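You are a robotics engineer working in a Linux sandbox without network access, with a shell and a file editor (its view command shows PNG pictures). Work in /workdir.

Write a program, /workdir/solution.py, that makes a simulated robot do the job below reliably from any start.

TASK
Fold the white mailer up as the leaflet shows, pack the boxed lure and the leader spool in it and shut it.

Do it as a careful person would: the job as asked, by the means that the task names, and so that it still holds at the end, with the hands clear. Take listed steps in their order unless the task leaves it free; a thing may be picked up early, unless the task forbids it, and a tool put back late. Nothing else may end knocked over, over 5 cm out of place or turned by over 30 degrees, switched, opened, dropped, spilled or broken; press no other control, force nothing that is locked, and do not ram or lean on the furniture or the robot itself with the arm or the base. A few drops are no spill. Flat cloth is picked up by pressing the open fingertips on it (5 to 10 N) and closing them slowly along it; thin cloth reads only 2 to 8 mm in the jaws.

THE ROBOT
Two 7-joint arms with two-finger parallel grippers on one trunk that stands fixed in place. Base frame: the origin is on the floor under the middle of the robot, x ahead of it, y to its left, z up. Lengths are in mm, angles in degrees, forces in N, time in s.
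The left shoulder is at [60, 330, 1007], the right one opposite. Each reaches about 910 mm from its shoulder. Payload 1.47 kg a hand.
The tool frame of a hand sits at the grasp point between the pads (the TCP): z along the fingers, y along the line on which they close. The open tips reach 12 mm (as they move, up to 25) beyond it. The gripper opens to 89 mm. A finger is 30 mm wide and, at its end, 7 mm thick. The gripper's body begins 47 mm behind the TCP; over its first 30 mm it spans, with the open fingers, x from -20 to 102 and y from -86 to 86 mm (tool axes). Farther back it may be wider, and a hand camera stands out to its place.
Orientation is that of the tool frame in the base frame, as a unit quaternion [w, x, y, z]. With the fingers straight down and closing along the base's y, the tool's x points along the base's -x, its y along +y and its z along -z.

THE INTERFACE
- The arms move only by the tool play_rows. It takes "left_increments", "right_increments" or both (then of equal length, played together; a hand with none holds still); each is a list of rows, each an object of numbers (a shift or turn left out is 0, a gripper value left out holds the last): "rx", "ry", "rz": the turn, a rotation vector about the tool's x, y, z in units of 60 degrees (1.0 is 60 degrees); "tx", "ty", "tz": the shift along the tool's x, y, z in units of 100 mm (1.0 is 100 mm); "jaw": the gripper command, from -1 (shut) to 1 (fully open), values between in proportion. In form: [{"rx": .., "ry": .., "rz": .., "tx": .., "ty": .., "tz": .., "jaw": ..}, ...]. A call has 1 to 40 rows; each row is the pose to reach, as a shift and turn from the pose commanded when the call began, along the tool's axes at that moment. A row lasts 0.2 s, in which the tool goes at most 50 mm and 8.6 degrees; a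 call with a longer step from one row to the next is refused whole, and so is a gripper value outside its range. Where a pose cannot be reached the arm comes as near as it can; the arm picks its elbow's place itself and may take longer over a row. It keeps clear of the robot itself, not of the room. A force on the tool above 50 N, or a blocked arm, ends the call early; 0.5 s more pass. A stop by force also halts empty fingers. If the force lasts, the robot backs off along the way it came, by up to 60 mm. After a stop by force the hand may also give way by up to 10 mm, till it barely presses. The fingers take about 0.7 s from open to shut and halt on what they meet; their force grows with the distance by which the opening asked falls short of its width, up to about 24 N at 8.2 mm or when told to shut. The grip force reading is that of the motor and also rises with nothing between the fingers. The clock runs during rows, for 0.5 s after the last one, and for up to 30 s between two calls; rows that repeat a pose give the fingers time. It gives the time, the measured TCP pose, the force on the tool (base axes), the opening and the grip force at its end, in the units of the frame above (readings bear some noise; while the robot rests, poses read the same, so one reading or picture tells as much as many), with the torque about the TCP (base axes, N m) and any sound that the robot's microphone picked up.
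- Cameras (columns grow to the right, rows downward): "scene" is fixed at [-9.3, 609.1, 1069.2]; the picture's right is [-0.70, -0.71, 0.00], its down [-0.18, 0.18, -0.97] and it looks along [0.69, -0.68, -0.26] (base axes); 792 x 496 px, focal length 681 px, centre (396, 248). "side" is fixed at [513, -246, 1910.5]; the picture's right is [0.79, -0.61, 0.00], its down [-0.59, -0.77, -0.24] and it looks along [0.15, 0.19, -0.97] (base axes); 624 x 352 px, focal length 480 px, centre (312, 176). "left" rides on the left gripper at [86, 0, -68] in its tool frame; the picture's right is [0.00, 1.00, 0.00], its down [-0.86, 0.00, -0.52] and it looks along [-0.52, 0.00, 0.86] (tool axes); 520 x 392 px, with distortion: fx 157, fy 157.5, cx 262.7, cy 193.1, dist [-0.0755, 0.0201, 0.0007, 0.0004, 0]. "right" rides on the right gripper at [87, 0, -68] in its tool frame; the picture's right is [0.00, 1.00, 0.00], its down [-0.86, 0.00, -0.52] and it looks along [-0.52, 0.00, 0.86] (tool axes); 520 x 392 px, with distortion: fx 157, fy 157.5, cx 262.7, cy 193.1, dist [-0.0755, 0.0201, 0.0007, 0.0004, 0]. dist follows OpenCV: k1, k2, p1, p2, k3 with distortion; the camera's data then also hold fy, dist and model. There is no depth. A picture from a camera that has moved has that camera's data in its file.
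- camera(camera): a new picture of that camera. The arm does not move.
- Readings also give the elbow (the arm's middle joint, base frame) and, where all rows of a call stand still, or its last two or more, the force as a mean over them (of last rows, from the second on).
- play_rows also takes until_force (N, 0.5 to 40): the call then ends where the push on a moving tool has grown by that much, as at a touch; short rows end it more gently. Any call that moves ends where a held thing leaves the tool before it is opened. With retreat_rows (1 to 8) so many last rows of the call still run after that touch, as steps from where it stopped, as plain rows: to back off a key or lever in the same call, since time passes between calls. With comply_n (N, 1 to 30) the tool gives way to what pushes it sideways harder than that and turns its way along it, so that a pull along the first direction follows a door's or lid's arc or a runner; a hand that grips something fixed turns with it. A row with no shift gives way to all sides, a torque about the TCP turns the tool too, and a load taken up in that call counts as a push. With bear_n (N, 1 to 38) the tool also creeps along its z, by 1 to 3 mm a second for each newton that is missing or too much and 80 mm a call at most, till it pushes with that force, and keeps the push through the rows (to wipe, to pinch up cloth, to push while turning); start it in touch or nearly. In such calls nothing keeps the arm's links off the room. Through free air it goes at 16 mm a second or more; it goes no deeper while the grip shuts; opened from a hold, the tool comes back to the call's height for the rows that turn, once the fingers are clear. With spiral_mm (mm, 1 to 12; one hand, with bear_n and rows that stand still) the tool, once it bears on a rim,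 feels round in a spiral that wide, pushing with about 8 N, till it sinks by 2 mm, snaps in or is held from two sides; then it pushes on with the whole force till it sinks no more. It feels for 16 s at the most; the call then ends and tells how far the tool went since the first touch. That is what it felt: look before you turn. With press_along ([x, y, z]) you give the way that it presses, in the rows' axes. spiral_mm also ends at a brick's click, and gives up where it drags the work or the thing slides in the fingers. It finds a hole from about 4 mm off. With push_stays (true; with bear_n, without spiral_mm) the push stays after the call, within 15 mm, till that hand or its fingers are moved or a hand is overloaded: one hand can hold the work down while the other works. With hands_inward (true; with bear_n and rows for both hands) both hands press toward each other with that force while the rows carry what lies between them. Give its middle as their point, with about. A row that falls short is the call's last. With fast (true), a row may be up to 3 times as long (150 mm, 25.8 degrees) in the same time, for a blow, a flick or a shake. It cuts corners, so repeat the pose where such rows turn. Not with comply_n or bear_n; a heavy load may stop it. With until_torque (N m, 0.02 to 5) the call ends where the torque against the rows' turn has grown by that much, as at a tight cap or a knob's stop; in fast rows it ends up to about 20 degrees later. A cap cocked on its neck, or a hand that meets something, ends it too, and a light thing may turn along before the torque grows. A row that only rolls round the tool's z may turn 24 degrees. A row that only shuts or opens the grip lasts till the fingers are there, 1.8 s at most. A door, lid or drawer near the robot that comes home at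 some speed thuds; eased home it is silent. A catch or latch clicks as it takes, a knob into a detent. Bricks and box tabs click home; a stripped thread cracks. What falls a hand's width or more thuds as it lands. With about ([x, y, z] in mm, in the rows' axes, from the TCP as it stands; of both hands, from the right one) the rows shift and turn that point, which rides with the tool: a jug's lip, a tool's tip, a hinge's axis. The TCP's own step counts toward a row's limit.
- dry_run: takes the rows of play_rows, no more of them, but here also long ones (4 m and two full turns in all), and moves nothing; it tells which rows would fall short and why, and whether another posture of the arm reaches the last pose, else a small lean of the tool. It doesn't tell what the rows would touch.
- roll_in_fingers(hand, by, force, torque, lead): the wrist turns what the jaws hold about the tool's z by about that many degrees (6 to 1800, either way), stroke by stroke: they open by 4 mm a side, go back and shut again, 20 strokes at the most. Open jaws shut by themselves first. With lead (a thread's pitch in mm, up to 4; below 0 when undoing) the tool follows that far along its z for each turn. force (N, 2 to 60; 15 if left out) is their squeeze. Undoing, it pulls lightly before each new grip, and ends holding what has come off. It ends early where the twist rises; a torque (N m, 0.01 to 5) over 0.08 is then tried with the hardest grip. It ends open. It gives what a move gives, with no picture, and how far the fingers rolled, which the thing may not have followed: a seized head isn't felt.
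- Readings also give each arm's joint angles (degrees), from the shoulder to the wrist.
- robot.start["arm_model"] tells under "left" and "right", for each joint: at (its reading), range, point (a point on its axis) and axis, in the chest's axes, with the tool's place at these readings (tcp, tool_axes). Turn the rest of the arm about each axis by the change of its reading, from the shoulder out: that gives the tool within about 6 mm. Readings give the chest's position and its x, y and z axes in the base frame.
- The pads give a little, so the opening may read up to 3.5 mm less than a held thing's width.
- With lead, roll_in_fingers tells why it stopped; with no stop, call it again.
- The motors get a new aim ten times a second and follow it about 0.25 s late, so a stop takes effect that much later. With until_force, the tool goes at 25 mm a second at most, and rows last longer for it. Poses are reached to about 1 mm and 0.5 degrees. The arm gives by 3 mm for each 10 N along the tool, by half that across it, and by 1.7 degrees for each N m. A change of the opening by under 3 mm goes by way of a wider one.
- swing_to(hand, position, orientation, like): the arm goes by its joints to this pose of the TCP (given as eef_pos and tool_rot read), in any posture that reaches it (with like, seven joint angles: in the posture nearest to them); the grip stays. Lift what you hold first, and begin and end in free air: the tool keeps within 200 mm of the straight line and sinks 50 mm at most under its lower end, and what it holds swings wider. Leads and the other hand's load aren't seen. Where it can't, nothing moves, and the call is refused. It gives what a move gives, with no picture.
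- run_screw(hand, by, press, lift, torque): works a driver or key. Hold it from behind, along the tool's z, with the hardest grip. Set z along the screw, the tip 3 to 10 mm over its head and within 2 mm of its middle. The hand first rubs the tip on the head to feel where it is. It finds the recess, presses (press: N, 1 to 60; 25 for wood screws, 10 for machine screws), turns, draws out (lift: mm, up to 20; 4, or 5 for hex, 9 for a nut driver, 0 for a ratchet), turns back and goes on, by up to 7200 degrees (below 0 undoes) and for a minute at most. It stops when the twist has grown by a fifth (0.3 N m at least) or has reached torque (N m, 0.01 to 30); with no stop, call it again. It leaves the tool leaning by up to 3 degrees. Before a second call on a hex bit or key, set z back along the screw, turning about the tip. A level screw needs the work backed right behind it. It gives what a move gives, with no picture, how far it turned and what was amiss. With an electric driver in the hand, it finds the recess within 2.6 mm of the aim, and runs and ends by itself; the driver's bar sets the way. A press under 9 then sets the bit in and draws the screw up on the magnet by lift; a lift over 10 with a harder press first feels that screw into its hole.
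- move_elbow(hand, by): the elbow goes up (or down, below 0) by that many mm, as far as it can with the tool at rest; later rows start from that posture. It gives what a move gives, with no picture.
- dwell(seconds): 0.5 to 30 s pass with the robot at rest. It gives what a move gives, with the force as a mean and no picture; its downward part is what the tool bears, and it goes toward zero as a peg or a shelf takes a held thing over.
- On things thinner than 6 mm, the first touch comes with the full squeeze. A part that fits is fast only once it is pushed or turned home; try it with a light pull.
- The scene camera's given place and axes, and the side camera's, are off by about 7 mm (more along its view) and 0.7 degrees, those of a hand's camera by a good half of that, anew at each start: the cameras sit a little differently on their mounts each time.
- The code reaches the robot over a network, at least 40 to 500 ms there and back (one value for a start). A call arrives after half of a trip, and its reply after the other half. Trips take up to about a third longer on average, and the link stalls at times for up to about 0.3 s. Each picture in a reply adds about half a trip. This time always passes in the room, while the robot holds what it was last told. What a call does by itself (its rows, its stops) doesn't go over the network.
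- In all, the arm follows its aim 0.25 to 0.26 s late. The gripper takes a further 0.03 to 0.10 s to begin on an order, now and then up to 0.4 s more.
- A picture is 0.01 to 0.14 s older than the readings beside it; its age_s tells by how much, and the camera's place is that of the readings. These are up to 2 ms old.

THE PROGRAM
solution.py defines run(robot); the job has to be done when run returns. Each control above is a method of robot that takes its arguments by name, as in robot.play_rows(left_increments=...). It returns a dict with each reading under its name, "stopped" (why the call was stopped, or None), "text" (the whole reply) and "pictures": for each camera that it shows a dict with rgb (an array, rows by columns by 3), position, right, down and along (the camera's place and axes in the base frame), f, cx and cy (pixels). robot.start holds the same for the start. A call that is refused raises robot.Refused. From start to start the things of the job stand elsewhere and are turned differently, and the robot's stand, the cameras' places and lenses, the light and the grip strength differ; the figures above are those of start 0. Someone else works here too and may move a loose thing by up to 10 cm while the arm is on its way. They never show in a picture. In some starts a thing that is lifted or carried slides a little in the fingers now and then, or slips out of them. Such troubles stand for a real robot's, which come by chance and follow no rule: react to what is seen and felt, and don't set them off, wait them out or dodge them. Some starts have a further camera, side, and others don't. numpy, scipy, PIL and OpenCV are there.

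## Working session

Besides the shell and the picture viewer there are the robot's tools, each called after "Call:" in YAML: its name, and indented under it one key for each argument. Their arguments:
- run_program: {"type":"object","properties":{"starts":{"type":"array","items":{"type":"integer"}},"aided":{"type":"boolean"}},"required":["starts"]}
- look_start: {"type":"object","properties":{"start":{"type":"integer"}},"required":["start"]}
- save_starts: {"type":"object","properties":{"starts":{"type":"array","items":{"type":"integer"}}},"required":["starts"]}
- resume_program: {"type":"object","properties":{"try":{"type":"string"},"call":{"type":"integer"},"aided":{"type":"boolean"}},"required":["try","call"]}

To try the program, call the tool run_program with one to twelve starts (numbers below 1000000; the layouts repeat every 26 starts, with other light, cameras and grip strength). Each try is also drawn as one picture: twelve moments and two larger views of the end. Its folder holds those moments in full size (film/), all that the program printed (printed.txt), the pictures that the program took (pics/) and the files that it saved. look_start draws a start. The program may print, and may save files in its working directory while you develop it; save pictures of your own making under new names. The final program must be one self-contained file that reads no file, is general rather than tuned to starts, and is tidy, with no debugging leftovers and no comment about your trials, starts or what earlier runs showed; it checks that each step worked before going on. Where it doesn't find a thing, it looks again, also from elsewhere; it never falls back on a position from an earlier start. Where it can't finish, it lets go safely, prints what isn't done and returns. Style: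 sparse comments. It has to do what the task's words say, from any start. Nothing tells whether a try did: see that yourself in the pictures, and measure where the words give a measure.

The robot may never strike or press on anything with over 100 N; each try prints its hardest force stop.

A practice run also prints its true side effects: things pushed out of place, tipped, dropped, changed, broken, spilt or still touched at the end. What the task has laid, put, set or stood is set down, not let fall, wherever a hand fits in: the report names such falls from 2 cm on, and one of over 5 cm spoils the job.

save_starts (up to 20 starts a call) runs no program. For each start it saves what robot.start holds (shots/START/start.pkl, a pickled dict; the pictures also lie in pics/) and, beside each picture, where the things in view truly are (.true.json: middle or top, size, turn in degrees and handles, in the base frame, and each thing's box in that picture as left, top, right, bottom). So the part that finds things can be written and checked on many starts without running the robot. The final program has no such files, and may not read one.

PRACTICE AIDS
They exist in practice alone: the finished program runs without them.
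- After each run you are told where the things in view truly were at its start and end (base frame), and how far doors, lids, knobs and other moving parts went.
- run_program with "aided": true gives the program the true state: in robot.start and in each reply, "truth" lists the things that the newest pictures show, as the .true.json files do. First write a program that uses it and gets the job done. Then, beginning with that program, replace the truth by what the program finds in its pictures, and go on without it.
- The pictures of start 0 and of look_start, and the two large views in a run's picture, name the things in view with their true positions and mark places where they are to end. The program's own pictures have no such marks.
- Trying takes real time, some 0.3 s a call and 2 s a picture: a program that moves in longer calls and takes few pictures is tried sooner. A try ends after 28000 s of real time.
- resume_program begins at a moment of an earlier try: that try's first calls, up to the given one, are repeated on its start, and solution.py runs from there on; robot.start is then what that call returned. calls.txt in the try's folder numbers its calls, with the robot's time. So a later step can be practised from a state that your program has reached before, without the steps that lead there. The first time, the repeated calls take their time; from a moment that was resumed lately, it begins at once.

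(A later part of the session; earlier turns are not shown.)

```bash
cd /workdir/dev; cat fold.py
```

```text
# ---------------------------------------------------------------- folding; ways are written for the left hand

def on_wall(a, r, hinge, out=1.4):
    """Distance from the middle and height of a point on the outer face of a wall that is raised by a."""
    return hinge + r * cos(a) + out * sin(a), 1.4 + r * sin(a) - out * cos(a)


def on_lid(back, lid, r, d=0):
    """The point r along the lid and d on its inner side, and the lid's axes (along, left, inner side)."""
    R = turn_y(-back - lid)
    return np.array([WALL_X + HEIGHT * cos(back), 0, 1.4 + HEIGHT * sin(back)]) + R @ [r, 0, d], R


class Job:
    def __init__(self, robot):
        self.arms = Arms(robot)
        self.box = None

    def move(self, ways, **options):
        self.arms.move({h: [self.box.pose(p, h) for p in way] for h, way in ways.items()}, **options)

    def go(self, h, way, **options):
        self.move({h: way}, **options)

    def at(self, h):
        p = self.arms.aim[h].copy()
        p[:3], p[3:5], p[5] = self.box.local(p[:3]), p[3:5] @ self.box.R[:2, :2], p[5] - self.box.heading
        return mirrored(p, h)

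    def aside(self, h, az=None, w=None):
        """Wait beside the work, where there is room to turn the hand."""
        p = mirrored(self.arms.aim[h], h)
        q = pose(450, 255, self.box.origin[2] + 215, az=np.clip(p[5], -150, 120), w=p[6] if w is None else w)
        self.arms.go(h, [mirrored(q, h)], speed=45)
        q[5] = np.clip(q[5] if az is None else az, -150, 120)
        self.arms.swing(h, mirrored(q, h))

    def reach(self, h, p, over=150):
        above = shifted(p, z=max(over - p[2], 0))
        if abs(self.at(h)[5] - p[5]) > 100:
            self.aside(h, p[5], p[6])
        self.go(h, [above, p], speed=35)

    def rise(self, h, to=150):
        p = self.at(h)
        if p[6] > 0:
            p[6] = min(p[6] + 5, 89)
        self.go(h, [shifted(p, z=10), shifted(p, z=max(to - p[2], 10))])

    def hold(self, h, p, force=22):
        self.reach(h, shifted(p, z=12))
        self.go(h, [shifted(p, z=-.3 * force)], speed=5, rest=2)
        self.arms.press(h, force, 3)

    def locate(self, h):
        dump(self, NAME[h])
        self.box = noisy(true_box(self.arms.robot))

    def slide(self, shift, turn):
        """Both hands press on the flat blank and draw it along the table."""
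        start = self.box.point([15, 0, CARD])

        def at(h, f, z):
            a = turn * (f - .5)
            return pose(*(start + f * shift + turn_z(a) @ [0, 112 * h, z]), turn_z(a)[:2, :2] @ [-10, 0], a, edge=-1)
        arms = self.arms
        arms.move({h: [at(h, 0, 70), at(h, 0, 10)] for h in NAME}, speed=40)
        arms.move({h: [at(h, 0, -3)] for h in NAME}, speed=5, rest=1)
        arms.move({h: [at(h, f, -3) for f in np.linspace(0, 1, 9)[1:]] for h in NAME}, speed=12, rest=1)
        rep(self, 'slid', LEFT, RIGHT)
        arms.move({h: [at(h, 1, 10), at(h, 1, 90)] for h in NAME}, speed=40)

    def square_up(self, to):
        """The fingertips slip on the card, so each stroke goes farther than the blank has to."""
        for _ in range(14):
            turn = wrap(to.heading - self.box.heading)
            if abs(turn) < 3 and np.all(np.abs(to.origin - self.box.origin) < [7, 15, 1]):
                return
            goal = np.array([565, -10, to.origin[2]]) if abs(turn) > 45 else to.point([15, 0, 0])
            shift = goal - self.box.point([15, 0, 0])
            self.slide(np.clip(1.6 * shift, [-110, -90, 0], [60, 90, 0]), np.clip(1.8 * turn, -90, 90))
            nominal(self, box=to)
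            self.locate(LEFT)
            rep(self, 'squared')
        raise Failed('the blank could not be squared up')

    def fold_front(self, h):
        def at(a, r=49):
            x, z = on_wall(a, r, WALL_X)
            return pose(-x, 45, z, (-30, 10), -180, edge=-1)
        self.reach(h, at(-22, 90))
        nominal(self, front=None, left_front_ear=None, right_front_ear=None)
        self.go(h, [at(a) for a in span(-25, 45, 7)], speed=8, rest=2)
        rep(self, 'F up', h)
        expect(self, 'front', 30)
        self.go(h, [at(a) for a in span(45, 150, 10)], speed=10, rest=3)
        rep(self, 'F flip', h)
        self.go(h, [at(a) for a in span(146, 66, 12)] + [shifted(at(66), x=-25), shifted(at(66), x=-25, z=100)], speed=25)
        nominal(self, front=74, left_front_ear=0, right_front_ear=0)
        rep(self, 'F rel')
        expect(self, 'front', 65)

    def break_back(self, h):
        def at(a, into, twist=0):
            x, y = np.array([WALL_X + 162 * cos(a), 102]) - into * np.array([cos(18), sin(18)])
            return pose(x, y, 162 * sin(a) - .5, turn_z(18)[:2, :2] @ [5, twist], 108, 70, pad=-1)
        for into in (6, 8, 10):
            self.reach(h, shifted(at(0, -6), z=12), 75)
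            self.go(h, [at(0, -6), at(0, -6), at(0, into)], speed=3, rest=2)
            rep(self, 'B push', h)
            nominal(self, back=None, lid=None, tuck=None, left_wing=None, right_wing=None, left_back_ear=None, right_back_ear=None)
            self.go(h, [at(4.5, into), at(4.5, into, 28)], speed=5, turn=5, rest=2)
            rep(self, 'B twist', h)
            if np.linalg.norm(self.arms.force(h)[:2]) > 1.2 or hasattr(self.arms.robot.r, 'note'):
                break
            self.go(h, [at(15, -10, 20)])
            self.locate(h)
        self.go(h, [at(a, into, 28) for a in span(5, 64, 3.5)], speed=11, rest=2)
        rep(self, 'B up', h)
        expect(self, 'back', 40)
        self.go(h, [at(a, 2, 28) for a in span(64, 30, 6)] + [at(30, -15, 28), shifted(at(30, -15, 28), y=90, z=30)], speed=25)
        nominal(self, back=22, lid=0, tuck=0, left_wing=0, right_wing=0, left_back_ear=0, right_back_ear=0)
        rep(self, 'B rel')

    def flip_back(self, h):
        def at(a, out=0):
            r, drop, y = (np.interp(a, [70, 95, 115, 135, 146], v) for v in
                          ([167, 150, 135, 90, 50], [18, 0, 0, 0, 0], [97, 97, 70, 30, 10]))
            return pose(WALL_X + r * cos(a) + out, y, r * sin(a) - drop + 2, (0, 20), 0, edge=-1)
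        self.go(h, [shifted(at(17, 15), y=90, z=50), shifted(at(17, 15), y=60), at(17, 15)], rest=1)
        nominal(self, back=None, lid=None, tuck=None, left_wing=None, right_wing=None, left_back_ear=None, right_back_ear=None)
        self.go(h, [at(a) for a in span(17, 150, 5.5)], speed=25, rest=2)
        rep(self, 'B flip', h)
        self.go(h, [at(166)], speed=4, rest=12)
        rep(self, 'B flip', h)
        self.go(h, [at(175)], speed=2, rest=28)
        rep(self, 'B flip', h)
        self.go(h, [at(a) for a in span(166, 88, 6)] + [at(88, 20), shifted(at(88, 20), y=120)], speed=30)
        nominal(self, front=55, back=94, lid=3, tuck=0, left_wing=0, right_wing=0, left_back_ear=-45, right_back_ear=-45)
        rep(self, 'B rel')
        expect(self, 'back', 60)

    def fold_ear(self, h, end):
        """end = 1 for the back wall's ear, -1 for the front wall's."""
        def at(a, gap=0):
            lean = (np.interp(a, [10, 100, 135], [0, -24, -28]), np.interp(a, [60, 135], [40, 32])) if end > 0 else (0, 15)
            r = np.interp(a, [30, 110], [43, 37])
            normal = np.array([end * cos(a), sin(a), 0])
            clear = np.abs(normal @ axes(pose(0, 0, 0, lean, 90))[:, :2]) @ [15, 6.5] + 1.4 + gap
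            x, y, _ = [end * (WALL_X + 2 - r * sin(a)), EAR_Y + r * cos(a), 0] + clear * normal
            return pose(x, y, 20, lean, 90)
        name = NAME[h] + (' back ear' if end > 0 else ' front ear')
        first = -40 if end > 0 else -5
        start = shifted(at(first), x=22 * end, y=-6 * (end > 0))
        self.reach(h, shifted(start, y=60 if end > 0 else 0))
        nominal(self, **{name: None})
        self.go(h, [start] + [at(a) for a in span(first, 45, 14)], speed=12, rest=2)
        rep(self, name + ' 45', h)
        self.go(h, [at(a) for a in span(45, 145, 14)], speed=12, rest=2)
        rep(self, name, h)
        self.go(h, [at(a) for a in span(145, 60, 15)] + [at(60, 20), shifted(at(60, 20), y=30), shifted(at(60, 20), y=30, z=130)], speed=30)
        nominal(self, **{name: 72})
        rep(self, 'ear rel')
        expect(self, name, 50)

    def pinch_front(self, h, loose=False):
        p = pose(-WALL_X - 1, 37, 36, (0, 28), 90, 66 if loose else 38)
        self.reach(h, shifted(p, x=-14 if loose else -8, z=-5))
        nominal(self, front=None)
        self.go(h, [shifted(p, x=-6, w=36), shifted(p, w=12)] + [shifted(p, w=0)] * 3 + [shifted(p, z=-2, w=0), shifted(p, z=-4, w=0)], speed=5, rest=2)
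        self.arms.press(h, 12)
        rep(self, 'pinch F', h)

    def draw_box(self, h, to):
        """The hand that pinches a wall slides the box to another place."""
        p = self.at(h)
        self.go(h, [shifted(p, z=2)], speed=4)
        self.box = to
        nominal(self, box=to)
        self.go(h, [shifted(p, z=2), p], speed=15, rest=2)
        self.arms.press(h, 12)

    def let_go(self, h):
        p = shifted(self.at(h), z=3)
        self.go(h, [p, shifted(p, w=30), shifted(p, w=30), shifted(p, x=-5, z=35, w=30), shifted(p, x=-25, z=150 - p[2], w=30)])

    def break_side(self, h):
        """A pad lifts the flat edge by friction till the top crease gives; then the jaws raise the whole side."""
        def walk(a, into, twist=0):
            r = EDGE_Y - SIDE_Y - into
            return pose(-15, SIDE_Y + r * cos(a), r * sin(a) - .5, (twist, 10), 0, 46, pad=1)

        def under(y, z):
            return pose(-15, y, z, (8, 14), 0, 46, pad=1)

        def lift(a, w=0):
            lean = np.interp(a, [45, 74], [10, -3])
            return pose(-15, SIDE_Y + HEIGHT * cos(a) + 3 + .6 * lean, HEIGHT * sin(a) + 35, (8, lean), 0, w, pad=1)
        name = NAME[h] + ' outer'
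        self.reach(h, shifted(walk(0, -9), z=12))
        self.go(h, [walk(0, -9), walk(0, -9), walk(0, 5)], speed=3, rest=2)
        rep(self, 'side push', h)
        nominal(self, **{NAME[h] + k: None for k in (' inner', ' top', ' outer')})
        self.go(h, [walk(5, 6.5), walk(5, 6.5, 25), walk(12, 7.5, 25), walk(20, 8, 22), walk(28, 9.5, 17)], speed=6, turn=5, rest=2)
        rep(self, 'side twist', h)
        self.go(h, [walk(32, 16, 15), walk(36, 27, 12)], speed=7, rest=2)
        rep(self, 'side walk', h)
        self.go(h, [under(205, 62), under(235, 45), under(230, 10)], speed=14, rest=1)
        rep(self, 'side off', h)
        self.go(h, [under(214, 10), under(204, 26), under(186, 36)], speed=7, rest=2)
        rep(self, 'side again', h)
        self.go(h, [lift(4, 22), lift(4)], speed=8, rest=3)
        rep(self, 'side pinch', h)
        self.go(h, [lift(a) for a in span(4, 74, 6)], speed=7, rest=2)
        rep(self, 'side lift', h, -h)
        self.go(h, [lift(a) for a in span(74, 36, 8)] + [shifted(lift(36, 30), y=10)] * 2, speed=10)
        self.go(h, [shifted(lift(36, 46), y=28, z=45), shifted(lift(36, 46), y=60, z=60)])
        nominal(self, **{name: 32, NAME[h] + ' top': 28, NAME[h] + ' inner': 5})
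        rep(self, 'side rel')
        expect(self, name, 15)

    def roll_side(self, h):
        def lift(a):
            return pose(-2, *on_wall(a, 55, SIDE_Y), (0, np.interp(a, [42, 75], [45, 35])), -90, 50, pad=1, edge=1)

        def roll(a, r, lean, az, w):
            y, z = on_wall(90 + a, r, np.interp(a, [70, 120], [91, 88]))
            return pose(np.interp(az, [-180, -90], [-8, -2]), y + 4 * (a < 85) * -cos(az), z + 63, (0, lean), az, w, pad=1, edge=-sin(az))

        def clamp(z, w):
            return pose(-8, SIDE_Y + 1.4 - max(w, 9) / 2, z, (0, 0), -180, w)
        nominal(self, back=90, lid=0)
        self.reach(h, shifted(lift(26), y=75, z=8), 110)
        nominal(self, **{NAME[h] + k: None for k in (' inner', ' top', ' outer')})
        self.go(h, [shifted(lift(26), y=40)] + [lift(a) for a in span(26, 90, 8)], speed=10, rest=2)
        rep(self, 'side 90', h, -h)
        nominal(self, **{NAME[h] + k: 90 for k in (' front ear', ' back ear')})
        self.arms.sounds = ''
        for steps in ([(0, 5, 35, -90, 50), (18, 15, 35, -90, 50), (32, 22, 32, -90, 50), (45, 27, 28, -90, 50)],
                      [(58, 32, 20, -90, 52), (70, 36, 10, -100, 54)], [(82, 41, 8, -180, 58)],
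                      [(92, 43, 6, -180, 58), (110, 45, 3, -180, 51)], [(135, 48, 0, -180, 42), (155, 54, 0, -180, 31)]):
            self.go(h, [roll(*step) for step in steps], speed=6, rest=2)
            rep(self, f'roll {steps[-1][0]}', h, -h)
        for way in ([clamp(8, 27), clamp(8, 20), clamp(8, 14), clamp(8, 9)], [clamp(8, 4)] * 3 + [clamp(1, 4)], [clamp(-5, 4)]):
            self.go(h, way, speed=2, rest=3)
            rep(self, 'clamp', h, -h, tip=h)
        free = shifted(clamp(8, 0), y=-3, w=30)
        self.go(h, [clamp(8, 4), free, free, shifted(free, z=70)], speed=12, rest=1)
        rep(self, 'free', h, -h)
        nominal(self, **{NAME[h] + k: 90 for k in (' inner', ' top', ' outer')})
        if self.arms.sounds.count('click') < 2:
            self.go(h, [clamp(78, 0)] * 3 + [clamp(68, 0), clamp(62, 0), clamp(57, 0)], speed=3, rest=3)
            rep(self, 'seat', h, -h, tip=h)
        self.rise(h)
        rep(self, 'side rel')
        return self.arms.sounds.count('click') >= 2

    def walls(self):
        h = LEFT
        self.aside(h, -180)
        self.hold(-h, pose(20, 45, CARD, (5, 0), -180, 50))
        self.locate(-h)
        rep(self, 'hold', -h)
        self.fold_front(h)
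        self.locate(h)
        self.break_back(h)
        self.rise(-h)
        self.hold(-h, pose(0, 168, CARD, (0, 20), 90, 70), 25)
        self.locate(h)
        rep(self, 'hold', -h)
        self.flip_back(h)
        self.aside(h, 90)
        self.rise(-h)

    def side(self, h, first):
        self.aside(h, 90, 0)
        self.locate(h)
        self.pinch_front(-h, first)
        self.locate(h)
        if first:
            self.draw_box(-h, Frame(590, 10, self.box.origin[2], 0))
            self.locate(h)
        for end in (1, -1):
            self.fold_ear(h, end)
        self.locate(h)
        self.break_side(h)
        for _ in range(1):
            self.locate(h)
            if self.roll_side(h):
                break
            self.locate(h)
            if angle(self, NAME[h] + ' inner', 90) + angle(self, NAME[h] + ' top', 90) > 172:
                break
        else:
            raise Failed('side')
        self.let_go(-h)
        nominal(self, front=88)
        rep(self, 'all rel')
```

```bash
cd /workdir/dev; cat pack.py shut.py r1.py dbg.py
```

```text
    def drag(self, h, name, top):
        for _ in range(4):
            fresh(self, 'side')
            at = true_item(self, name).origin
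            out = at[:2] - [60, 330 * h]
            far = np.linalg.norm(out)
            log(name, at, far)
            if far < 690:
                return
            out /= far
            p = pose(*at + [0, 0, top], -out * np.clip((far - 660) / 4, 8, 45), np.degrees(np.arctan2(out[1], out[0])), edge=-1)
            self.aside(h, 0, 0)
            self.arms.go(h, [shifted(p, *(-out * 50), 90)], speed=35)
            dump(self, NAME[h])
            self.arms.go(h, [shifted(p, z=8)], speed=15)
            self.arms.touch({h: [shifted(p, z=-8)]}, 3)
            self.arms.press(h, 6)
            rep(self, 'on thing', h)
            p = shifted(self.arms.aim[h], *(-out * 1.2 * (far - 630)))
            self.arms.go(h, [p], speed=10, rest=2)
            rep(self, 'dragged', h)
            self.arms.go(h, [shifted(p, z=110)])
            dump(self, NAME[h])

    def pick(self, h, name, width):
        """Look from above, look again just before the fingers go down, and grip. Tells the hand's bearing."""
        for _ in range(4):
            self.drag(h, name, 18)
            thing = true_item(self, name)
            az = h * (30 + wrap(h * thing.heading - 30, 180)) if name == 'boxed lure' else h * -140
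            p = pose(*thing.origin + [0, 0, 7], (0, 0), az, min(width + 30, 89))
            if abs(self.arms.aim[h][5] - az) > 100:
                self.aside(h, h * az, p[6])
            self.arms.go(h, [shifted(p, z=110), shifted(p, z=60)], speed=35)
            dump(self, NAME[h])
            if np.linalg.norm(true_item(self, name).origin - thing.origin) > 4:
                self.arms.go(h, [shifted(p, z=110)])
                continue
            self.arms.go(h, [shifted(p, z=22), p], speed=15, rest=1)
            self.arms.go(h, [shifted(p, w=width), shifted(p, w=0)], rest=4)
            rep(self, 'picked', h)
            if abs(self.arms.width(h) - width) < 5:
                self.arms.go(h, [shifted(p, z=12, w=0)], speed=8)
                return h * az
            self.arms.go(h, [p, p, shifted(p, z=110)])
        raise Failed('no grip on the ' + name)

    def bring(self, h, name, width, x, az_of):
        for _ in range(3):
            az = az_of(self.pick(h, name, width))
            self.locate(-h)
            self.go(h, [pose(x, 200, 19, az=np.clip(az, -140, 90)), pose(x, 165, 90, az=az), pose(x, 0, 90, az=az)], speed=20)
            if abs(self.arms.width(h) - width) < 5:
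                return az
            log('slipped')
            self.aside(h)
        raise Failed('lost the ' + name)

    def pack_lure(self, h):
        az = self.bring(h, 'boxed lure', 45, -13, lambda az: 90)
        p = pose(-13, 0, 12, az=az)
        self.go(h, [shifted(p, z=7)], speed=8, rest=2)
        rep(self, 'lure in', h)
        self.go(h, [shifted(p, z=7, w=53)], rest=3)
        self.go(h, [shifted(p, z=32, w=53), pose(-40, 0, 50, (12, 0), az)], speed=10, rest=2)
        self.steady(-h, -20, 30, 12)
        self.go(h, [pose(-47, 0, 26, (12, 0), az), pose(-46, 0, 14, (12, 0), az)], speed=5, rest=2)
        rep(self, 'gap', h, tip=h)
        self.go(h, [pose(-28, 0, 12, (3, 0), az), pose(-10, 0, 12, (-5, 0), az), pose(4, 0, 13, (-10, 0), az)], speed=6, rest=2)
        rep(self, 'pushed', h, tip=h)
        self.go(h, [pose(-5, 0, 16, (-8, 0), az), pose(-10, 0, 110, (-8, 0), az)])
        self.rise(-h)
        dump(self, NAME[h])
        log('lure', true_box(self.arms.robot).local(true_item(self, 'boxed lure').origin))
        self.aside(h, 90)

    def pack_spool(self, h):
        self.bring(h, 'leader spool', 54, -22, lambda az: -180)
        p = pose(-22, 0, 11, az=-180)
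        self.go(h, [p], speed=8, rest=2)
        rep(self, 'spool in', h)
        self.go(h, [shifted(p, w=64)], rest=3)
        self.go(h, [shifted(p, z=110, w=64)], speed=20)
        dump(self, NAME[h])
        log('spool', true_box(self.arms.robot).local(true_item(self, 'leader spool').origin))

    def break_tuck(self, h):
        def grip(a, w=0):
            crease, R = on_lid(BACK, -min(a / 8, 8), TUCK_X - LID_X)
            R = R @ turn_y(-a)
            return oriented(crease + R @ [17, 35, 0], R @ turn_y(90) @ axes(pose(0, 0, 0, (0, 42), 90)), 90, w)
        self.reach(h, shifted(grip(0, 50), y=110, z=12), 200)
        nominal(self, tuck=None, lid=None)
        self.go(h, [grip(0, 50), grip(0)], speed=15, rest=3)
        rep(self, 'T pinch', h, -h)
        self.go(h, [grip(a) for a in span(0, 104, 5)], turn=6, rest=2)
        rep(self, 'T bent', h, -h)
        self.go(h, [grip(a) for a in span(104, 58, 6)] + [grip(58, 40)] * 2 + [backed(grip(58, 40), 70), shifted(backed(grip(58, 40), 70), y=80)], speed=20)
        nominal(self, tuck=55, lid=0)
        rep(self, 'T rel')

    def fold_wing(self, h):
        """The lid gives way to the push, so the finger's way is wider than the wing's own arc."""
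        def at(x, y, w=60):
            return pose(x, y, 122, (0, 45), 90, w, pad=1, edge=-1)
        name = NAME[h] + ' wing'
        self.reach(h, shifted(at(100, 118), y=45, z=20), 190)
        nominal(self, **{name: None})
        for way in ([at(100, 118), at(80, 118), at(42, 118)], [at(26, 108), at(20, 95)], [at(24, 82), at(30, 66, 55)],
                    [at(42, 52, 40), at(54, 45, 24), at(62, 44, 8)]):
            self.go(h, way, speed=7, rest=2)
            rep(self, f'W {way[-1][:2]}', h, -h)
        self.go(h, [at(66, 44, 0)], rest=25)
        rep(self, 'W flat', h, -h)
        self.go(h, [at(40, 52, 50), at(28, 70, 65), at(22, 95, 70), at(15, 115, 70), shifted(at(15, 155, 70), z=40)], speed=20)
        nominal(self, **{name: 92})
        rep(self, 'W rel')
        expect(self, name, 60)

    def steady(self, h, x=-3, w=70, force=22):
        """Bear on the top of a side wall, clear of the lid's way."""
        p = pose(x, 87, HEIGHT + CARD + 3.5, (0, 25), 90, w, edge=-1)
        self.reach(h, shifted(p, y=10, z=25))
        self.go(h, [shifted(p, z=8)], speed=10, rest=1)
        self.go(h, [shifted(p, z=-4)], speed=4, rest=2)
        self.arms.press(h, force, 3)
        rep(self, 'steady', h, tip=h)
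        if self.arms.force(h)[2] < force / 3 and not hasattr(self.arms.robot.r, 'note'):
            raise Failed('the box is not held')

    def shut(self, h):
        def on_tuck(lid, tuck, r, gap=0, lean=-8, w=60):
            crease, R = on_lid(90, lid, TUCK_X - LID_X)
            place = crease + R @ turn_y(-tuck) @ [r, 0, -1.4 - gap]
            return pose(*(place + [np.interp(lid + tuck, [75, 100], [6, 0]), 0, 0]), (lean, 0), 90, w, pad=1)

        def across(lid):
            """One fingertip holds the tuck flap bent, the other lies on the lid."""
            p = on_tuck(lid, np.interp(lid, [66, 78], [TUCKED, 104]), np.interp(lid, [35, 60, 78], [38, 31, 20]))
            hinge, R = on_lid(90, lid, 0, -1.4)
            jaws = np.array([cos(8), 0, sin(8)])
            return shifted(p, w=(hinge - p[:3]) @ R[:, 2] / (jaws @ R[:, 2]))

        def on_top(lid, r):
            return pose(*on_lid(90, lid, r, -1.4)[0], (0, 0), 90, 89, pad=-1)
        self.reach(h, shifted(on_tuck(-4, 42, 44, 14), y=110), 230)
        self.go(h, [on_tuck(-4, 42, 44, 14)])
        nominal(self, lid=None, tuck=None, left_wing=None, right_wing=None)
        for a, b in (((-3, 48, 44), (0, 70, 43)), ((0, 70, 43), (2, 90, 41)), ((2, 90, 41), (4, TUCKED, 38))):
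            self.go(h, [on_tuck(*k) for k in np.linspace(a, b, 7)], speed=6, rest=2)
            rep(self, f'tuck {b}', h, -h)
        for a, b in ((4, 25), (25, 45), (45, 60), (60, 69), (69, 78)):
            self.go(h, [across(k) for k in span(a, b, 3)], speed=6, rest=2)
            rep(self, f'lid {b}', h, -h)
        self.go(h, [shifted(across(78), x=-3, z=4, w=across(78)[6] + 3), on_top(76, 60)], speed=7, rest=2)
        rep(self, 'tuck rel', h)
        self.go(h, [on_top(a, a - 16) for a in span(76, 93, 3)], speed=4, rest=2)
        rep(self, 'lid 93', h, -h)
        self.arms.press(h, 12)
        rep(self, 'lid pressed', h)
        self.rise(-h)
        self.rise(h)
        rep(self, 'lid rel')
        self.aside(h)
        for _ in range(2):
            self.arms.reply = self.arms.robot.dwell(seconds=8)
            fresh(self, 'scene')
            rep(self, 'end')

    def close(self):
        for h in (RIGHT, LEFT):
            self.aside(h, 90, 50)
            self.locate(h)
            self.pinch_front(-h)
            self.locate(h)
            if h == RIGHT:
                self.draw_box(-h, Frame(540, 10, self.box.origin[2], 0))
                self.locate(h)
            else:
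                self.break_tuck(h)
            self.fold_wing(h)
            if h == LEFT:
                self.locate(h)
                self.steady(h)
            self.let_go(-h)
        self.aside(RIGHT, 90)
        self.locate(RIGHT)
        fresh(self, 'scene')
        self.shut(RIGHT)


BACK, TUCKED = 86, 112


def run(robot):
    job=Job(Spy(robot)); job.box=true_box(job.arms.robot); A=job.arms
    try:
        for h in NAME: A.swing(h,pose(500,230*h,1000,az=90*h,w=89))
        for c in ('left','right','scene'): dump(job,c)
        job.square_up(Frame(505,10,740,0))
        for az in (90,-20,-140):
            A.move({h:[mirrored(pose(500,170,930,az=az,w=89),h)] for h in NAME},speed=40)
            for c in ('left','right'): dump(job,c)
        job.walls()
        job.side(RIGHT,True); job.side(LEFT,False)
        job.aside(LEFT,90); job.aside(RIGHT,90); job.locate(LEFT); job.locate(RIGHT)
        job.pack_lure(LEFT); job.pack_spool(RIGHT)
        job.close(); job.locate(LEFT); job.locate(RIGHT)
    except Failed as e: log('FAILED',e)

import pickle
np.set_printoptions(precision=1, suppress=True, linewidth=200)
_log=open('log.txt','w',buffering=1)
_el=open('elbow.txt','w',buffering=1)
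def log(*a): _log.write(' '.join(str(x) for x in a)+'\n')
TN={'front wall':'front','back wall':'back','lid':'lid','tuck flap':'tuck'}
SH={'front':'F','back':'B','lid':'L','tuck':'T'}
for _s in ('left','right'):
    for _k,_v,_a in (('front ear','front ear','fe'),('back ear','back ear','be'),('outer wall','outer','o'),('wall top','top','t'),('inner wall','inner','i'),('lid wing','wing','w')):
        TN[_s+' '+_k]=_s+' '+_v; SH[_s+' '+_v]=_s[0]+_a
class Spy:
    """wraps the robot: counts calls, keeps the truth"""
    def __init__(s,r):
        s.r=r; s.start=r.start; s.Refused=r.Refused; s.n=0; s.T={}; s.ang={}; s.shown={}; s.take(r.start); s.M=None; s.snd=''
    def take(s,rep):
        t=rep.get('truth')
        if t:
            if isinstance(t,dict): t=t.get('things',t)
            for x in t:
                s.T[x['name']]=x
                k=x['name'][13:]
                if k in TN: s.ang[TN[k]]=x['now']
        return rep
    def __getattr__(s,k):
        def f(**kw):
            s.n+=1; r=s.take(getattr(s.r,k)(**kw))
            if 'left_elbow' in r and k!='camera': _el.write(f"{s.n} "+' | '.join(f"e{np.int32(r[h+'_elbow'])} t{np.int32(r[h+'_eef_pos'])} j{np.int32(r[h+'_joint angles'])}" for h in('left','right'))+'\n')
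            if r.get('stopped'): log(f'  [{s.n}] STOP',r['stopped'][:110])
            for l in r['text'].split('\n'):
                if 'sound' in l or 'click' in l or 'thud' in l: log(f'  [{s.n}]',l[:100])
            return r
        return f
def true_box(spy):
    m=spy.T['white mailer']; return Frame(m['centre'][0],m['centre'][1],740,wrap(m['yaw']+90))
def fresh(job,*cams):
    for c in cams: job.arms.robot.camera(camera=c)
def rep(job,tag,*hands,tip=None):
    a=job.arms; s=a.robot
    if type(s.r).__name__=='Mock': return s.r.note(tag)
    o=[]
    for h in hands: o.append(f"{NAME[h][0]}F{job.box.R.T@a.force(h)} w{a.width(h):.0f}")
    if tip: o.append('tip'+str(true_box(s).local(a.measured(tip,a.aim[tip])[:3])))
    for k,v in s.ang.items():
        if abs(v-s.shown.get(k,0))>1.5: o.append(f'{SH[k]}={v:.0f}'); s.shown[k]=v
    m=s.T.get('white mailer')
    if m:
        M=np.array([*m['centre'],wrap(m['yaw']+90),m['tilt']])
        if s.M is None or np.abs(M-s.M).max()>1.1: o.append('M'+str([int(round(x)) for x in M])); s.M=M
    log(f'[{s.n}] {tag}:',*o)
def nominal(job,**kw):
    r=job.arms.robot.r
    if type(r).__name__=='Mock': r.state.update({k.replace('_',' '):v for k,v in kw.items()})
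def snap(job,name,*cams):
    s=job.arms.robot
    if type(s.r).__name__=='Mock': return
    P={c:s.camera(camera=c)['pictures'][c] for c in cams}
    pickle.dump(dict(P=P,T=s.T,ang=s.ang,reply={k:v for k,v in job.arms.reply.items() if k not in('pictures','truth')},aim=job.arms.aim),open(f'snap_{name}.pkl','wb'))
    for c,p in P.items(): cv2.imwrite(f'snap_{name}_{c}.jpg',p['rgb'][...,::-1])
def expect(job,name,lo,hi=200):
    s=job.arms.robot
    if type(s.r).__name__=='Mock': return
    v=lambda: s.ang.get(name,-99)+(s.ang.get(name[:-5]+'top',0) if name.endswith('inner') else 0)
    if not lo<=v()<=hi: s.camera(camera='scene'); s.camera(camera='side')
    if not lo<=v()<=hi: snap(job,'fail','scene'); raise Failed(f'{name}={v()}')
def resume(robot):
    job=Job(Spy(robot)); a=job.arms
    for h in NAME:
        if a.width(h)<6: a.aim[h][6]=0
    a.robot.camera(camera='side'); job.box=true_box(a.robot); rep(job,'resume'); return job
def drift(arms,h,tag):
    if type(arms.robot.r).__name__!='Mock': _el.write(f'   {tag} {NAME[h][0]} {(arms.measured(h,arms.aim[h])-arms.aim[h])[:6]}\n')
def angle(job,name,default):
    s=job.arms.robot
    return default if type(s.r).__name__=='Mock' else s.ang.get(name,default)
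def true_item(job,name):
    t=job.arms.robot.T[name]; return Frame(*t['centre'][:2],740,t['yaw'])
VAR=0
def variant(job):
    s=job.arms.robot
    if type(s.r).__name__=='Mock': return 0
    c=s.T['white mailer']['centre']; v=VARS.get((int(c[0]),int(c[1])),0); log('variant',v); return v
VARS={(572,48):0,(567,23):1,(583,-17):0,(569,102):1}
def dump(job,cam):
    s=job.arms.robot
    r=s.camera(camera=cam)
    if type(s.r).__name__=='Mock': return
    t=r['truth']; t=t.get('things',t) if isinstance(t,dict) else t
    pickle.dump(dict(cam=cam,pic=r['pictures'][cam],T=s.T,seen=[x['name'] for x in t],ang=s.ang,guess=(job.box.origin,job.box.heading),reply={k:v for k,v in job.arms.reply.items() if k not in('pictures','truth','text')}),open(f'view_{s.n:03d}.pkl','wb'))

_rng=np.random.default_rng()
def noisy(f):
    if NOISE==0: return f
    e=_rng.normal(0,1,3)*[1.1,1.1,.45]; log('   err',e)
    return Frame(f.origin[0]+e[0],f.origin[1]+e[1],f.origin[2],f.heading+e[2])
NOISE=1
```

```bash
cd /workdir/dev; cat mock.py kin.py vt.py sheet.py; cat /tmp/c.py; cat /tmp/b.py; cat /workdir/lg; nproc; free -g
```

```text
import sys, pickle, numpy as np, cv2, os
from scipy.spatial.transform import Rotation as Rot
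from scipy.spatial import cKDTree
from kin import Kin
os.chdir('/tmp'); G={}; exec(open('/workdir/solution.py').read(),G)
PANELS,folded,tip_offset=G['PANELS'],G['folded'],G['tip_offset']
def boxes(w):
    t=tip_offset(w,0,0)[2]; B=[]
    for s in (1,-1):
        y=lambda a,b:sorted((s*a,s*b))
        B+=[('tip',(-15,15),y(w/2,w/2+6.5),(t-42,t)),('tip',(-8,8),y(w/2+6.5,w/2+12.5),(t-45,t-11))]
        k=51+35*min(1,w/89)**.8; 
        for f in (0,.33,.66,1):
            yy=(w/2+16)*(1-f)+k*f; zz=(t-45)*(1-f)-42*f
            B.append(('link',(-14,14),y(max(0,yy-22),yy),(zz-8,zz+4)))
    B+=[('body',(-20,28),(-51,51),(-150,-47)),('cam',(75,105),(-21,21),(-98,-62)),('cam',(28,75),(-8,8),(-125,-95)),('back',(-55,-20),(-30,30),(-118,-82)),('wrist',(-37,37),(-37,37),(-260,-150))]
    return B
_c={}
def cloud(w):
    w=round(w/3)*3
    if w not in _c:
        P=[];L=[]
        for n,*r in boxes(w):
            st=4 if n in('tip','link') else 7
            g=np.stack(np.meshgrid(*[np.linspace(a,b,max(2,int((b-a)/st)+1)) for a,b in r],indexing='ij'),-1)
            m=np.ones(g.shape[:3],bool); m[1:-1,1:-1,1:-1]=False; p=g[m]
            if n=='wrist': p[:,:2]*=37/np.maximum(np.hypot(p[:,0],p[:,1]),37)[:,None]
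            P.append(p); L+=[n]*len(p)
        _c[w]=np.vstack(P),np.array(L)
    return _c[w]
def polydist(q,poly):
    a=np.array(poly,float); b=np.roll(a,-1,0); d=b-a; r=q[:,None]-a
    f=np.clip((r*d).sum(-1)/(d*d).sum(-1),0,1); D=np.linalg.norm(r-f[...,None]*d,axis=-1).min(1)
    c=((a[:,1]>q[:,None,1])!=(b[:,1]>q[:,None,1]))&(q[:,None,0]<a[:,0]+(q[:,None,1]-a[:,1])*d[:,0]/np.where(d[:,1]==0,1e-9,d[:,1]))
    return np.where(c.sum(1)%2==1,0,D)
class Mock:
    mock=True; Refused=Exception
    def __init__(s,n,box):
        s.start=pickle.load(open(f'/workdir/shots/{n}/start.pkl','rb')); s.box=G['Frame'](*box); s.state={}
        s.start['truth']=[dict(name='white mailer',centre=[box[0],box[1],741],yaw=box[3]-90,tilt=0),dict(name='boxed lure',centre=[680,260,749],yaw=99),dict(name='leader spool',centre=[652,-338,748],yaw=0)]
        s.K={h:Kin(s.start,h) for h in('left','right')}; s.P={}; s.w={}; s.J={}
        for h in s.K:
            s.P[h]=np.array(s.start[h+'_eef_pos']),Rot.from_quat(np.roll(s.start[h+'_tool_rot'],-1)).as_matrix(); s.w[h]=89; s.J[h]=s.K[h].fk(s.K[h].q)[2]
        s.bad={}; s.rows=0; s.shots=[]
    def flag(s,k,v): s.bad[k]=min(s.bad.get(k,1e9),v)
    def check(s,moved):
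        if 'box' in s.state:
            s.box=b=s.state.pop('box'); s.start['truth'][0].update(centre=b.origin,yaw=b.heading-90); s.skip=True
        T=folded({k:v for k,v in s.state.items() if v is not None}); C={}
        for h in s.K:
            p,R=s.P[h]; c,L=cloud(s.w[h]); X=c@R.T+p; J=s.J[h]
            C[h]=X,np.vstack([np.linspace(J[a],J[b],12) for a,b in((3,4),(4,6))]+[np.linspace(J[6],p-R[:,2]*150,5)])
            X=s.box.local(X)
            if X[L=='tip',2].min()<-1.5: s.flag(f'{h[0]}.tip-table',X[L=='tip',2].min())
            for n in('link','body','cam','back','wrist'):
                z=X[L==n,2].min()
                if z<12: s.flag(f'{h[0]}.{n}-table',z)
            for k,(par,_,_,poly) in PANELS.items():
                if s.state.get(k,0) is None: continue
                Rk,tk=T[k]; q=(X-tk)@Rk; m=np.abs(q[:,2]-1.4)<12
                if not m.any(): continue
                d=np.hypot(polydist(q[m,:2],poly),q[m,2]-1.4)-1.4
                for n in set(L[m]):
                    v=d[L[m]==n].min()
                    if v<(6 if n!='tip' else 3) and not(n=='tip' and abs(Rk[2,2])>.999): s.flag(f'{h[0]}.{n}-{G["SH"].get(k,k)}',v)
        (a,la),(b,lb)=C['left'],C['right']; tb=cKDTree(b[::2])
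        d=min(tb.query(a[::2],distance_upper_bound=40)[0].min(),tb.query(la)[0].min()-48,cKDTree(lb).query(a[::3])[0].min()-48,cKDTree(lb).query(la)[0].min()-96)
        if d<30: s.flag('HANDS',d)
    def reply(s):
        r=dict(stopped=None,text='')
        for h in s.K:
            r.update({h+'_eef_pos':s.P[h][0],h+'_tool_rot':np.roll(Rot.from_matrix(s.P[h][1]).as_quat(),1),h+'_gripper_width':(dict(left=45,right=54)[h] if s.w[h]<1 and s.rows>0 else s.w[h]),h+'_contact_force':np.zeros(3),h+'_joint angles':np.degrees(s.K[h].q)})
        return r
    def play_rows(s,left_increments=None,right_increments=None,**kw):
        I={h:r for h,r in(('left',left_increments),('right',right_increments)) if r}; P0=dict(s.P)
        for i in range(len(next(iter(I.values())))):
            s.rows+=1
            for h,rows in I.items():
                r=rows[i]; p0,R0=P0[h]; p=p0+R0@np.array([r['tx'],r['ty'],r['tz']])*100; R=R0@Rot.from_rotvec(np.array([r['rx'],r['ry'],r['rz']])*60,degrees=True).as_matrix()
                assert np.linalg.norm(p-s.P[h][0])<50 and np.degrees(Rot.from_matrix(R@s.P[h][1].T).magnitude())<8.6,'step'
                s.P[h]=p,R; s.w[h]=(r['jaw']+1)*44.5; K=s.K[h]; K.q,ep,er,s.J[h]=K.ik6(p,R)
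                if ep>1 or er>1: s.flag(h[0]+'.SHORT',-max(ep,er))
                m=np.degrees(np.minimum(K.q-K.lim[:,0],K.lim[:,1]-K.q))
                for j in np.where(m<12)[0]: s.flag(f'{h[0]}.j{j+1}',m[j])
                if abs(np.degrees(K.q[5]))<12: s.flag(h[0]+'.sing',abs(np.degrees(K.q[5])))
                if np.degrees(K.q[3])<50: s.flag(h[0]+'.stretch',np.degrees(K.q[3]))
            s.check(I)
        return s.reply()
    def camera(s,camera): return dict(pictures={camera:None},text='',truth=s.start['truth'])
    def dwell(s,seconds): return s.reply()
    def swing_to(s,hand,position,orientation,like):
        K=s.K[hand]; R=Rot.from_quat(np.roll(orientation,-1)).as_matrix(); s.P[hand]=np.array(position),R
        K.q,ep,er,s.J[hand]=K.ik6(np.array(position),R,np.radians(like)); s.rows+=15; assert ep<1; return s.reply()
    def note(s,tag):
        if not s.bad and not any(tag.startswith(t) for t in sys.argv[2:]): return
        print(f'{tag}:',' '.join(f'{k}={v:.0f}' for k,v in s.bad.items())); s.bad={}
        if any(tag.startswith(t) for t in sys.argv[2:]): s.shots.append(np.hstack([s.draw(*v,tag) for v in((200,25),(270,5))]))
    def draw(s,az,el,tag):
        V=Rot.from_euler('zy',[-az,el],degrees=True).as_matrix(); im=np.full((330,420,3),255,np.uint8); Fs=[]
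        T=folded({k:v or 0 for k,v in s.state.items()})
        for k,(_,_,_,poly) in PANELS.items(): Fs.append((np.c_[poly,[1.4]*len(poly)]@T[k][0].T+T[k][1],(170,215,235)))
        for h in s.K:
            p,R=s.P[h]
            for n,*r in boxes(s.w[h]):
                g=s.box.local(np.stack(np.meshgrid(*r,indexing='ij'),-1).reshape(8,3)@R.T+p)
                for f in((0,1,3,2),(4,5,7,6),(0,1,5,4),(2,3,7,6),(0,2,6,4),(1,3,7,5)): Fs.append((g[list(f)],(200,160,160) if h=='left' else(160,200,160)))
        for X,c in sorted(Fs,key=lambda f:(f[0]@V[0]).mean()):
            q=np.int32(np.c_[210+X@V[1]*.8,270-X@V[2]*.8]); cv2.fillPoly(im,[q],c); cv2.polylines(im,[q],True,(60,60,60))
        cv2.putText(im,tag,(5,15),0,.5,(0,0,200)); return im
m=Mock(23,eval(sys.argv[1])); G['run'](m); print('rows',m.rows)
if m.shots: cv2.imwrite('/workdir/pics/mock.png',np.vstack(m.shots))
import numpy as np, pickle
from scipy.spatial.transform import Rotation as Rot
def rv(a,t):
    K=np.array([[0,-a[2],a[1]],[a[2],0,-a[0]],[-a[1],a[0],0]]); return np.eye(3)+np.sin(t)*K+(1-np.cos(t))*K@K
class Kin:
    def __init__(s,start,h):
        m=start['arm_model'][h]; s.at=np.radians(m['at']); s.lim=np.radians(m['range'])
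        C=np.array(start['chest axes']).T; c=np.array(start['chest position'])
        s.p=np.array(m['point'])@C.T+c; s.a=np.array(m['axis'])@C.T; s.a/=np.linalg.norm(s.a,axis=1)[:,None]
        s.t=C@np.array(m['tcp'])+c; s.R=C@np.array(m['tool_axes']).T; s.q=np.radians(start[h+'_joint angles']); s.sg=1 if h=='left' else -1
    def fk(s,q):
        R=np.eye(3); t=np.zeros(3); P=[];A=[]
        for i in range(7):
            P.append(R@s.p[i]+t); A.append(R@s.a[i]); Ri=rv(s.a[i],q[i]-s.at[i]); t=t+R@(s.p[i]-Ri@s.p[i]); R=R@Ri
        return R@s.t+t,R@s.R,np.array(P),np.array(A)
    def ik(s,p,R,q=None,n=30):
        q=(s.q if q is None else q).copy(); mid=s.lim.mean(1); half=(s.lim[:,1]-s.lim[:,0])/2
        for it in range(n):
            pc,Rc,P,A=s.fk(q); e=np.r_[(p-pc)/300,Rot.from_matrix(R@Rc.T).as_rotvec()]
            if it>2 and np.abs(e).max()<3e-4: break
            J=np.r_[np.cross(A,pc-P).T/300,A.T]; Ji=J.T@np.linalg.inv(J@J.T+1e-3*np.eye(6))
            d=Ji@e; st=((q<=s.lim[:,0]+1e-6)&(d<0))|((q>=s.lim[:,1]-1e-6)&(d>0))
            if st.any(): J[:,st]=0; Ji=J.T@np.linalg.inv(J@J.T+1e-4*np.eye(6))
            g=-((q-mid)/half)**5*.1; g[2]-=.15*q[2]
            dq=Ji@e+((np.eye(7)-Ji@J)@g if it<3 else 0); dq*=min(1,.3/np.abs(dq).max())
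            q=np.clip(q+dq,s.lim[:,0],s.lim[:,1])
        pc,Rc,P,A=s.fk(q)
        return q,np.linalg.norm(pc-p),np.degrees(Rot.from_matrix(R@Rc.T).magnitude()),P
    def ik6(s,p,R,q=None):
        q=(s.q if q is None else q).copy(); q[2]=0; k=[0,1,3,4,5,6]
        for it in range(60):
            pc,Rc,P,A=s.fk(q); e=np.r_[(p-pc)/300,Rot.from_matrix(R@Rc.T).as_rotvec()]
            if np.abs(e).max()<3e-4: break
            J=np.r_[np.cross(A,pc-P).T/300,A.T][:,k]; dq=J.T@np.linalg.solve(J@J.T+3e-4*np.eye(6),e); q[k]+=dq*min(1,.3/np.abs(dq).max())
        return q,np.linalg.norm(pc-p),np.degrees(Rot.from_matrix(R@Rc.T).magnitude()),P
if __name__=='__main__':
    st=pickle.load(open('../shots/0/start.pkl','rb')); K=Kin(st,'left')
    R0=np.diag([1.,-1,-1])
    def O(l,az): return Rot.from_rotvec(np.radians([-l[1],l[0],0])).as_matrix()@Rot.from_euler('z',az,degrees=True).as_matrix()@R0
    for l in ((0,0),(5,0),(5,15),(5,25),(5,35),(-20,0),(-40,0)):
        o=[]
        for y in (-100,0,60,120,200):
            q=np.radians([20,0,0,120,0,70,60.]); best=None
            for x in range(550,1000,5):
                q,ep,er,P=K.ik(np.array([x,y,760.]),O(l,90),q)
                if ep>1 or er>.5: break
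                best=x,int(np.degrees(q[3]))
            o.append((y,best))
        print(l,o)
"""offline helpers: load dumped views with precise truth"""
import glob,pickle,numpy as np,cv2
from sheet import sheet
np.set_printoptions(precision=2,suppress=True,linewidth=200)
TN={'front wall':'front','back wall':'back','lid':'lid','tuck flap':'tuck'}
for _s in ('left','right'):
    for _k,_v in (('front ear','front ear'),('back ear','back ear'),('outer wall','outer'),('wall top','top'),('inner wall','inner'),('lid wing','wing')): TN[_s+' '+_k]=_s+' '+_v
def load(f):
    d=pickle.load(open(f,'rb')); d['f']=f; return d
def views(run): return [load(f) for f in sorted(glob.glob(f'/workdir/runs/{run}/view_*.pkl'))]
def truth(d):
    """x,y,heading from centre and crease axes of the things seen"""
    m=d['T']['white mailer']; h0=m['yaw']+90; hs=[]
    for n in d['seen']:
        t=d['T'][n]
        if n[13:] in('front wall','back wall','left outer wall','right outer wall','lid','tuck flap','left wall top','right wall top','left inner wall','right inner wall'):
            a=np.degrees(np.arctan2(t['axis'][1],t['axis'][0])); hs.append((a-h0+45)%90-45)
    h=h0+(np.clip(np.mean(hs),-.5,.5)+np.clip(0,np.mean(hs)-.3,np.mean(hs)+.3))/2 if hs else h0
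    h=(h+180)%360-180
    c,s=np.cos(np.radians(h)),np.sin(np.radians(h)); P=[m['centre'][:2]]
    for n,(x,y) in {'front wall':(-59,0),'back wall':(59,0),'left outer wall':(0,93.2),'right outer wall':(0,-93.2)}.items():
        if 'white mailer '+n in d['seen']: p=d['T']['white mailer '+n]['pivot']; P.append([p[0]-c*x+s*y,p[1]-s*x-c*y])
    return np.r_[np.mean(P,0),h]
for _f in ('core','model','see'): exec(open(f'/workdir/dev/{_f}.py').read())
HAND={'left':1,'right':-1}
def mkview(d,S): return View(HAND[d['cam']],{**d['reply'],'pictures':{d['cam']:d['pic']}},S.state)
def draw(S,v,k=0,z=2,crop=None):
    v.aim(S.state)
    im=cv2.resize(np.uint8(np.clip(v.rgb*(.65+.35*v.clear[...,None]),0,255)),None,fx=z,fy=z,interpolation=cv2.INTER_CUBIC)
    c,_=cv2.findContours(np.uint8(cv2.resize(v.clear,None,fx=z,fy=z)>.5),cv2.RETR_LIST,cv2.CHAIN_APPROX_NONE); cv2.drawContours(im,c,-1,(255,0,255),1)
    P=lambda uv:np.int32(((uv+.5)*z-.5)*16)
    al=[]
    for R,t,c in zip(*placed(S.state),CORNERS): uv=v.project(c@R.T+t); al.append(uv); cv2.polylines(im,[P(uv)],True,(0,120,255),1,cv2.LINE_AA,4)
    if hasattr(S,'dbg') and k is not None:
        E,r,_=S.dbg; o=sum(len(e[0]) for e in E[:k])
        for uv,e in zip(E[k][2],r[o:]): cv2.circle(im,tuple(P(uv)),20,(0,255,0) if abs(e)<1 else (255,0,0),-1,cv2.LINE_AA,4)
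    if crop:
        al=np.clip(np.vstack(al),0,[520,392]); m=(al.min(0)+al.max(0))/2*z
        x0=int(np.clip(m[0]-crop[0]/2,0,im.shape[1]-crop[0])); y0=int(np.clip(m[1]-crop[1]/2,0,im.shape[0]-crop[1])); im=im[y0:y0+crop[1],x0:x0+crop[0]]
    return im
def err(S,d):
    t=truth(d); return np.array([S.state['x']-t[0],S.state['y']-t[1],wrap(S.state['heading']-t[2])])
POSE=('x','y','heading')
def calibrated(run,show=None,verbose=True):
    V=views(run); S=Sight(740.)
    vs=[mkview(d,S) for d in V[:2]]
    sc=S.find_blank(vs); e0=err(S,V[1])
    mount={(n,k):s for n in('left','right') for k,s in MOUNT.items()}
    S.refine(vs,{'x':20,'y':20,'heading':6},dict(S.state)); e1=err(S,V[1])
    S.map_table(vs)
    cal=[d for d in V if d['cam']!='scene' and abs(d['reply'][d['cam']+'_eef_pos'][2]-942.3)<3 and abs(abs(d['reply'][d['cam']+'_eef_pos'][1])-170)<3][:6]
    if len(cal)<6: return None
    t=truth(cal[-1]); S.state.update(zip(POSE,t+[3,-3,1])); vs=[mkview(d,S) for d in cal]
    S.search(vs[:2],{'x':5,'y':5,'heading':2})
    sg=S.refine(vs,{'x':20,'y':20,'heading':6,**mount},{k:S.state[k] for k in POSE})
    if verbose: print(run,f'{sc:.2f}',e0,e1,'cal',err(S,cal[-1]),S.matched,len(S.dbg[1]),f'{np.median(abs(S.dbg[1]))*1.48:.2f}','bl',np.array(S.dbg[2]),'\n    ',np.array([S.state[k] for k in mount]))
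    if show is not None: show+=[draw(S,v,k) for k,v in enumerate(vs)]; S.sg=sg
    return S,V,cal
PARTS=pickle.load(open('/workdir/dev/parts.pkl','rb'))
def truth(d):
    m=d['T']['white mailer']; A=[np.zeros(2)];B=[m['centre'][:2]]; F=folded(d['ang'])
    for n in d['seen']:
        k=TN.get(n[13:])
        if k:
            for w in('centre','pivot'):
                A.append((F[k][0]@PARTS[k,w]+F[k][1])[:2]); B.append(d['T'][n][w][:2])
    A,B=np.array(A),np.array(B,float); h0=m['yaw']+90
    a,b=A-A.mean(0),B-B.mean(0); I=(a**2).sum()/.33**2*np.radians(1)**2
    h=np.degrees(np.arctan2((a[:,0]*b[:,1]-a[:,1]*b[:,0]).sum(),(a*b).sum())); h=h0+np.clip(wrap(h-h0)*I/(I+1/.29**2),-.5,.5)
    return np.r_[B.mean(0)-turn_z(h)[:2,:2]@A.mean(0),wrap(h)]
RUNS=['056_start110','056_start111','056_start113','056_start115','056_start116','056_start121','056_start128','056_start129','055_start119','055_start126','055_start105','054_start108','054_start114','054_start118']
import sys,pickle,glob,cv2,numpy as np
def sheet(ims,cols,name,labels=None):
    h=max(i.shape[0] for i in ims); w=max(i.shape[1] for i in ims)
    rows=(len(ims)+cols-1)//cols
    S=np.zeros((rows*h,cols*w,3),np.uint8)
    for k,i in enumerate(ims):
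        i=np.ascontiguousarray(i if i.ndim==3 else np.dstack([i]*3)).copy()
        if labels: cv2.putText(i,str(labels[k]),(4,14),0,.5,(255,255,0),1)
        S[k//cols*h:k//cols*h+i.shape[0],k%cols*w:k%cols*w+i.shape[1]]=i
    cv2.imwrite(name,S[...,::-1])
if __name__=='__main__':
    fs=sorted(glob.glob(sys.argv[1])); a,b=int(sys.argv[2]),int(sys.argv[3]); fs=fs[a:b]
    ds=[pickle.load(open(f,'rb')) for f in fs]
    ims=[d['pic']['rgb'] if d['cam'] in('left','right') else cv2.resize(d['pic']['rgb'],(520,326)) for d in ds]
    sheet(ims,4,'/workdir/pics/s.png',[f[-24:-4]+' '+d['cam'] for f,d in zip(fs,ds)])
import sys,time; sys.path.insert(0,'/workdir/dev')
from vt import *
np.set_printoptions(precision=1)
C=pickle.load(open('/tmp/cal.pkl','rb')); rng=np.random.default_rng(0)
run=sys.argv[1]; ims=[];lab=[]
for d in views(run)[11:]:
    if d['cam']=='scene' or len([n for n in d['seen'] if 'mailer' in n])<4: continue
    S=Sight(740.); S.state.update({k:v for k,v in C[run][0].items() if k in S.state}); S.bare=C[run][1]
    S.state.update(zip(POSE,truth(d)+rng.normal(0,1,3)*[3,3,1.5]))
    doubts={'x':4,'y':4,'heading':2}
    for k in PANELS:
        if k=='floor': continue
        a=d['ang'].get(k,0); S.state[k]=a
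        if abs(a)>3 or k=='lid': doubts[k]=8; S.state[k]=a+rng.normal(0,5)
        if k[-3:] in('top','ner','ter') and d['ang'].get(k.split()[0]+' outer',0)>80: doubts.pop(k,0); S.state[k]=a
    exp=dict(S.state); t=time.time()
    try: v=mkview(d,S)
    except Failed: continue
    S.search([v],doubts); e0=err(S,d); sg=S.refine([v],doubts,exp)
    print(d['f'][-7:-4],d['cam'],e0,err(S,d),np.array([sg[k] for k in POSE]),S.matched,len(S.dbg[1]),f'{time.time()-t:.1f}s',' '.join(f"{k[0]+''.join(w[0] for w in k.split()[1:])}{S.state[k]-d['ang'][k]:+.0f}({sg[k]:.0f})" for k in doubts if k in PANELS))
    ims.append(draw(S,v,0,3,(500,480))); lab.append(d['f'][-7:-4])
sheet(ims[:16],4,'/workdir/pics/s.png',lab); sheet(ims[16:],4,'/workdir/pics/s1.png',lab[16:])
import sys,time; sys.path.insert(0,'/workdir/dev')
from vt import *
C={}
for run in RUNS:
    S,V,cal=calibrated(run); C[run]=(S.state,S.bare)
pickle.dump(C,open('/tmp/cal.pkl','wb'))
sheet([np.uint8(b*255) for s,b in C.values()],4,'/workdir/pics/s.png')
#!/bin/bash
cd /workdir; n=$(ls runs | tail -1 | cut -c1-3); for d in runs/${n}_*${2}; do echo "== $d"; cut -c1-${W:-200} $d/log.txt | tail -${1:-60}; grep -A8 Traceback $d/printed.txt | tail -4; done
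2
               total        used        free      shared  buff/cache   available
Mem:               3           0           3           0           0           3
Swap:              0           0           0
```

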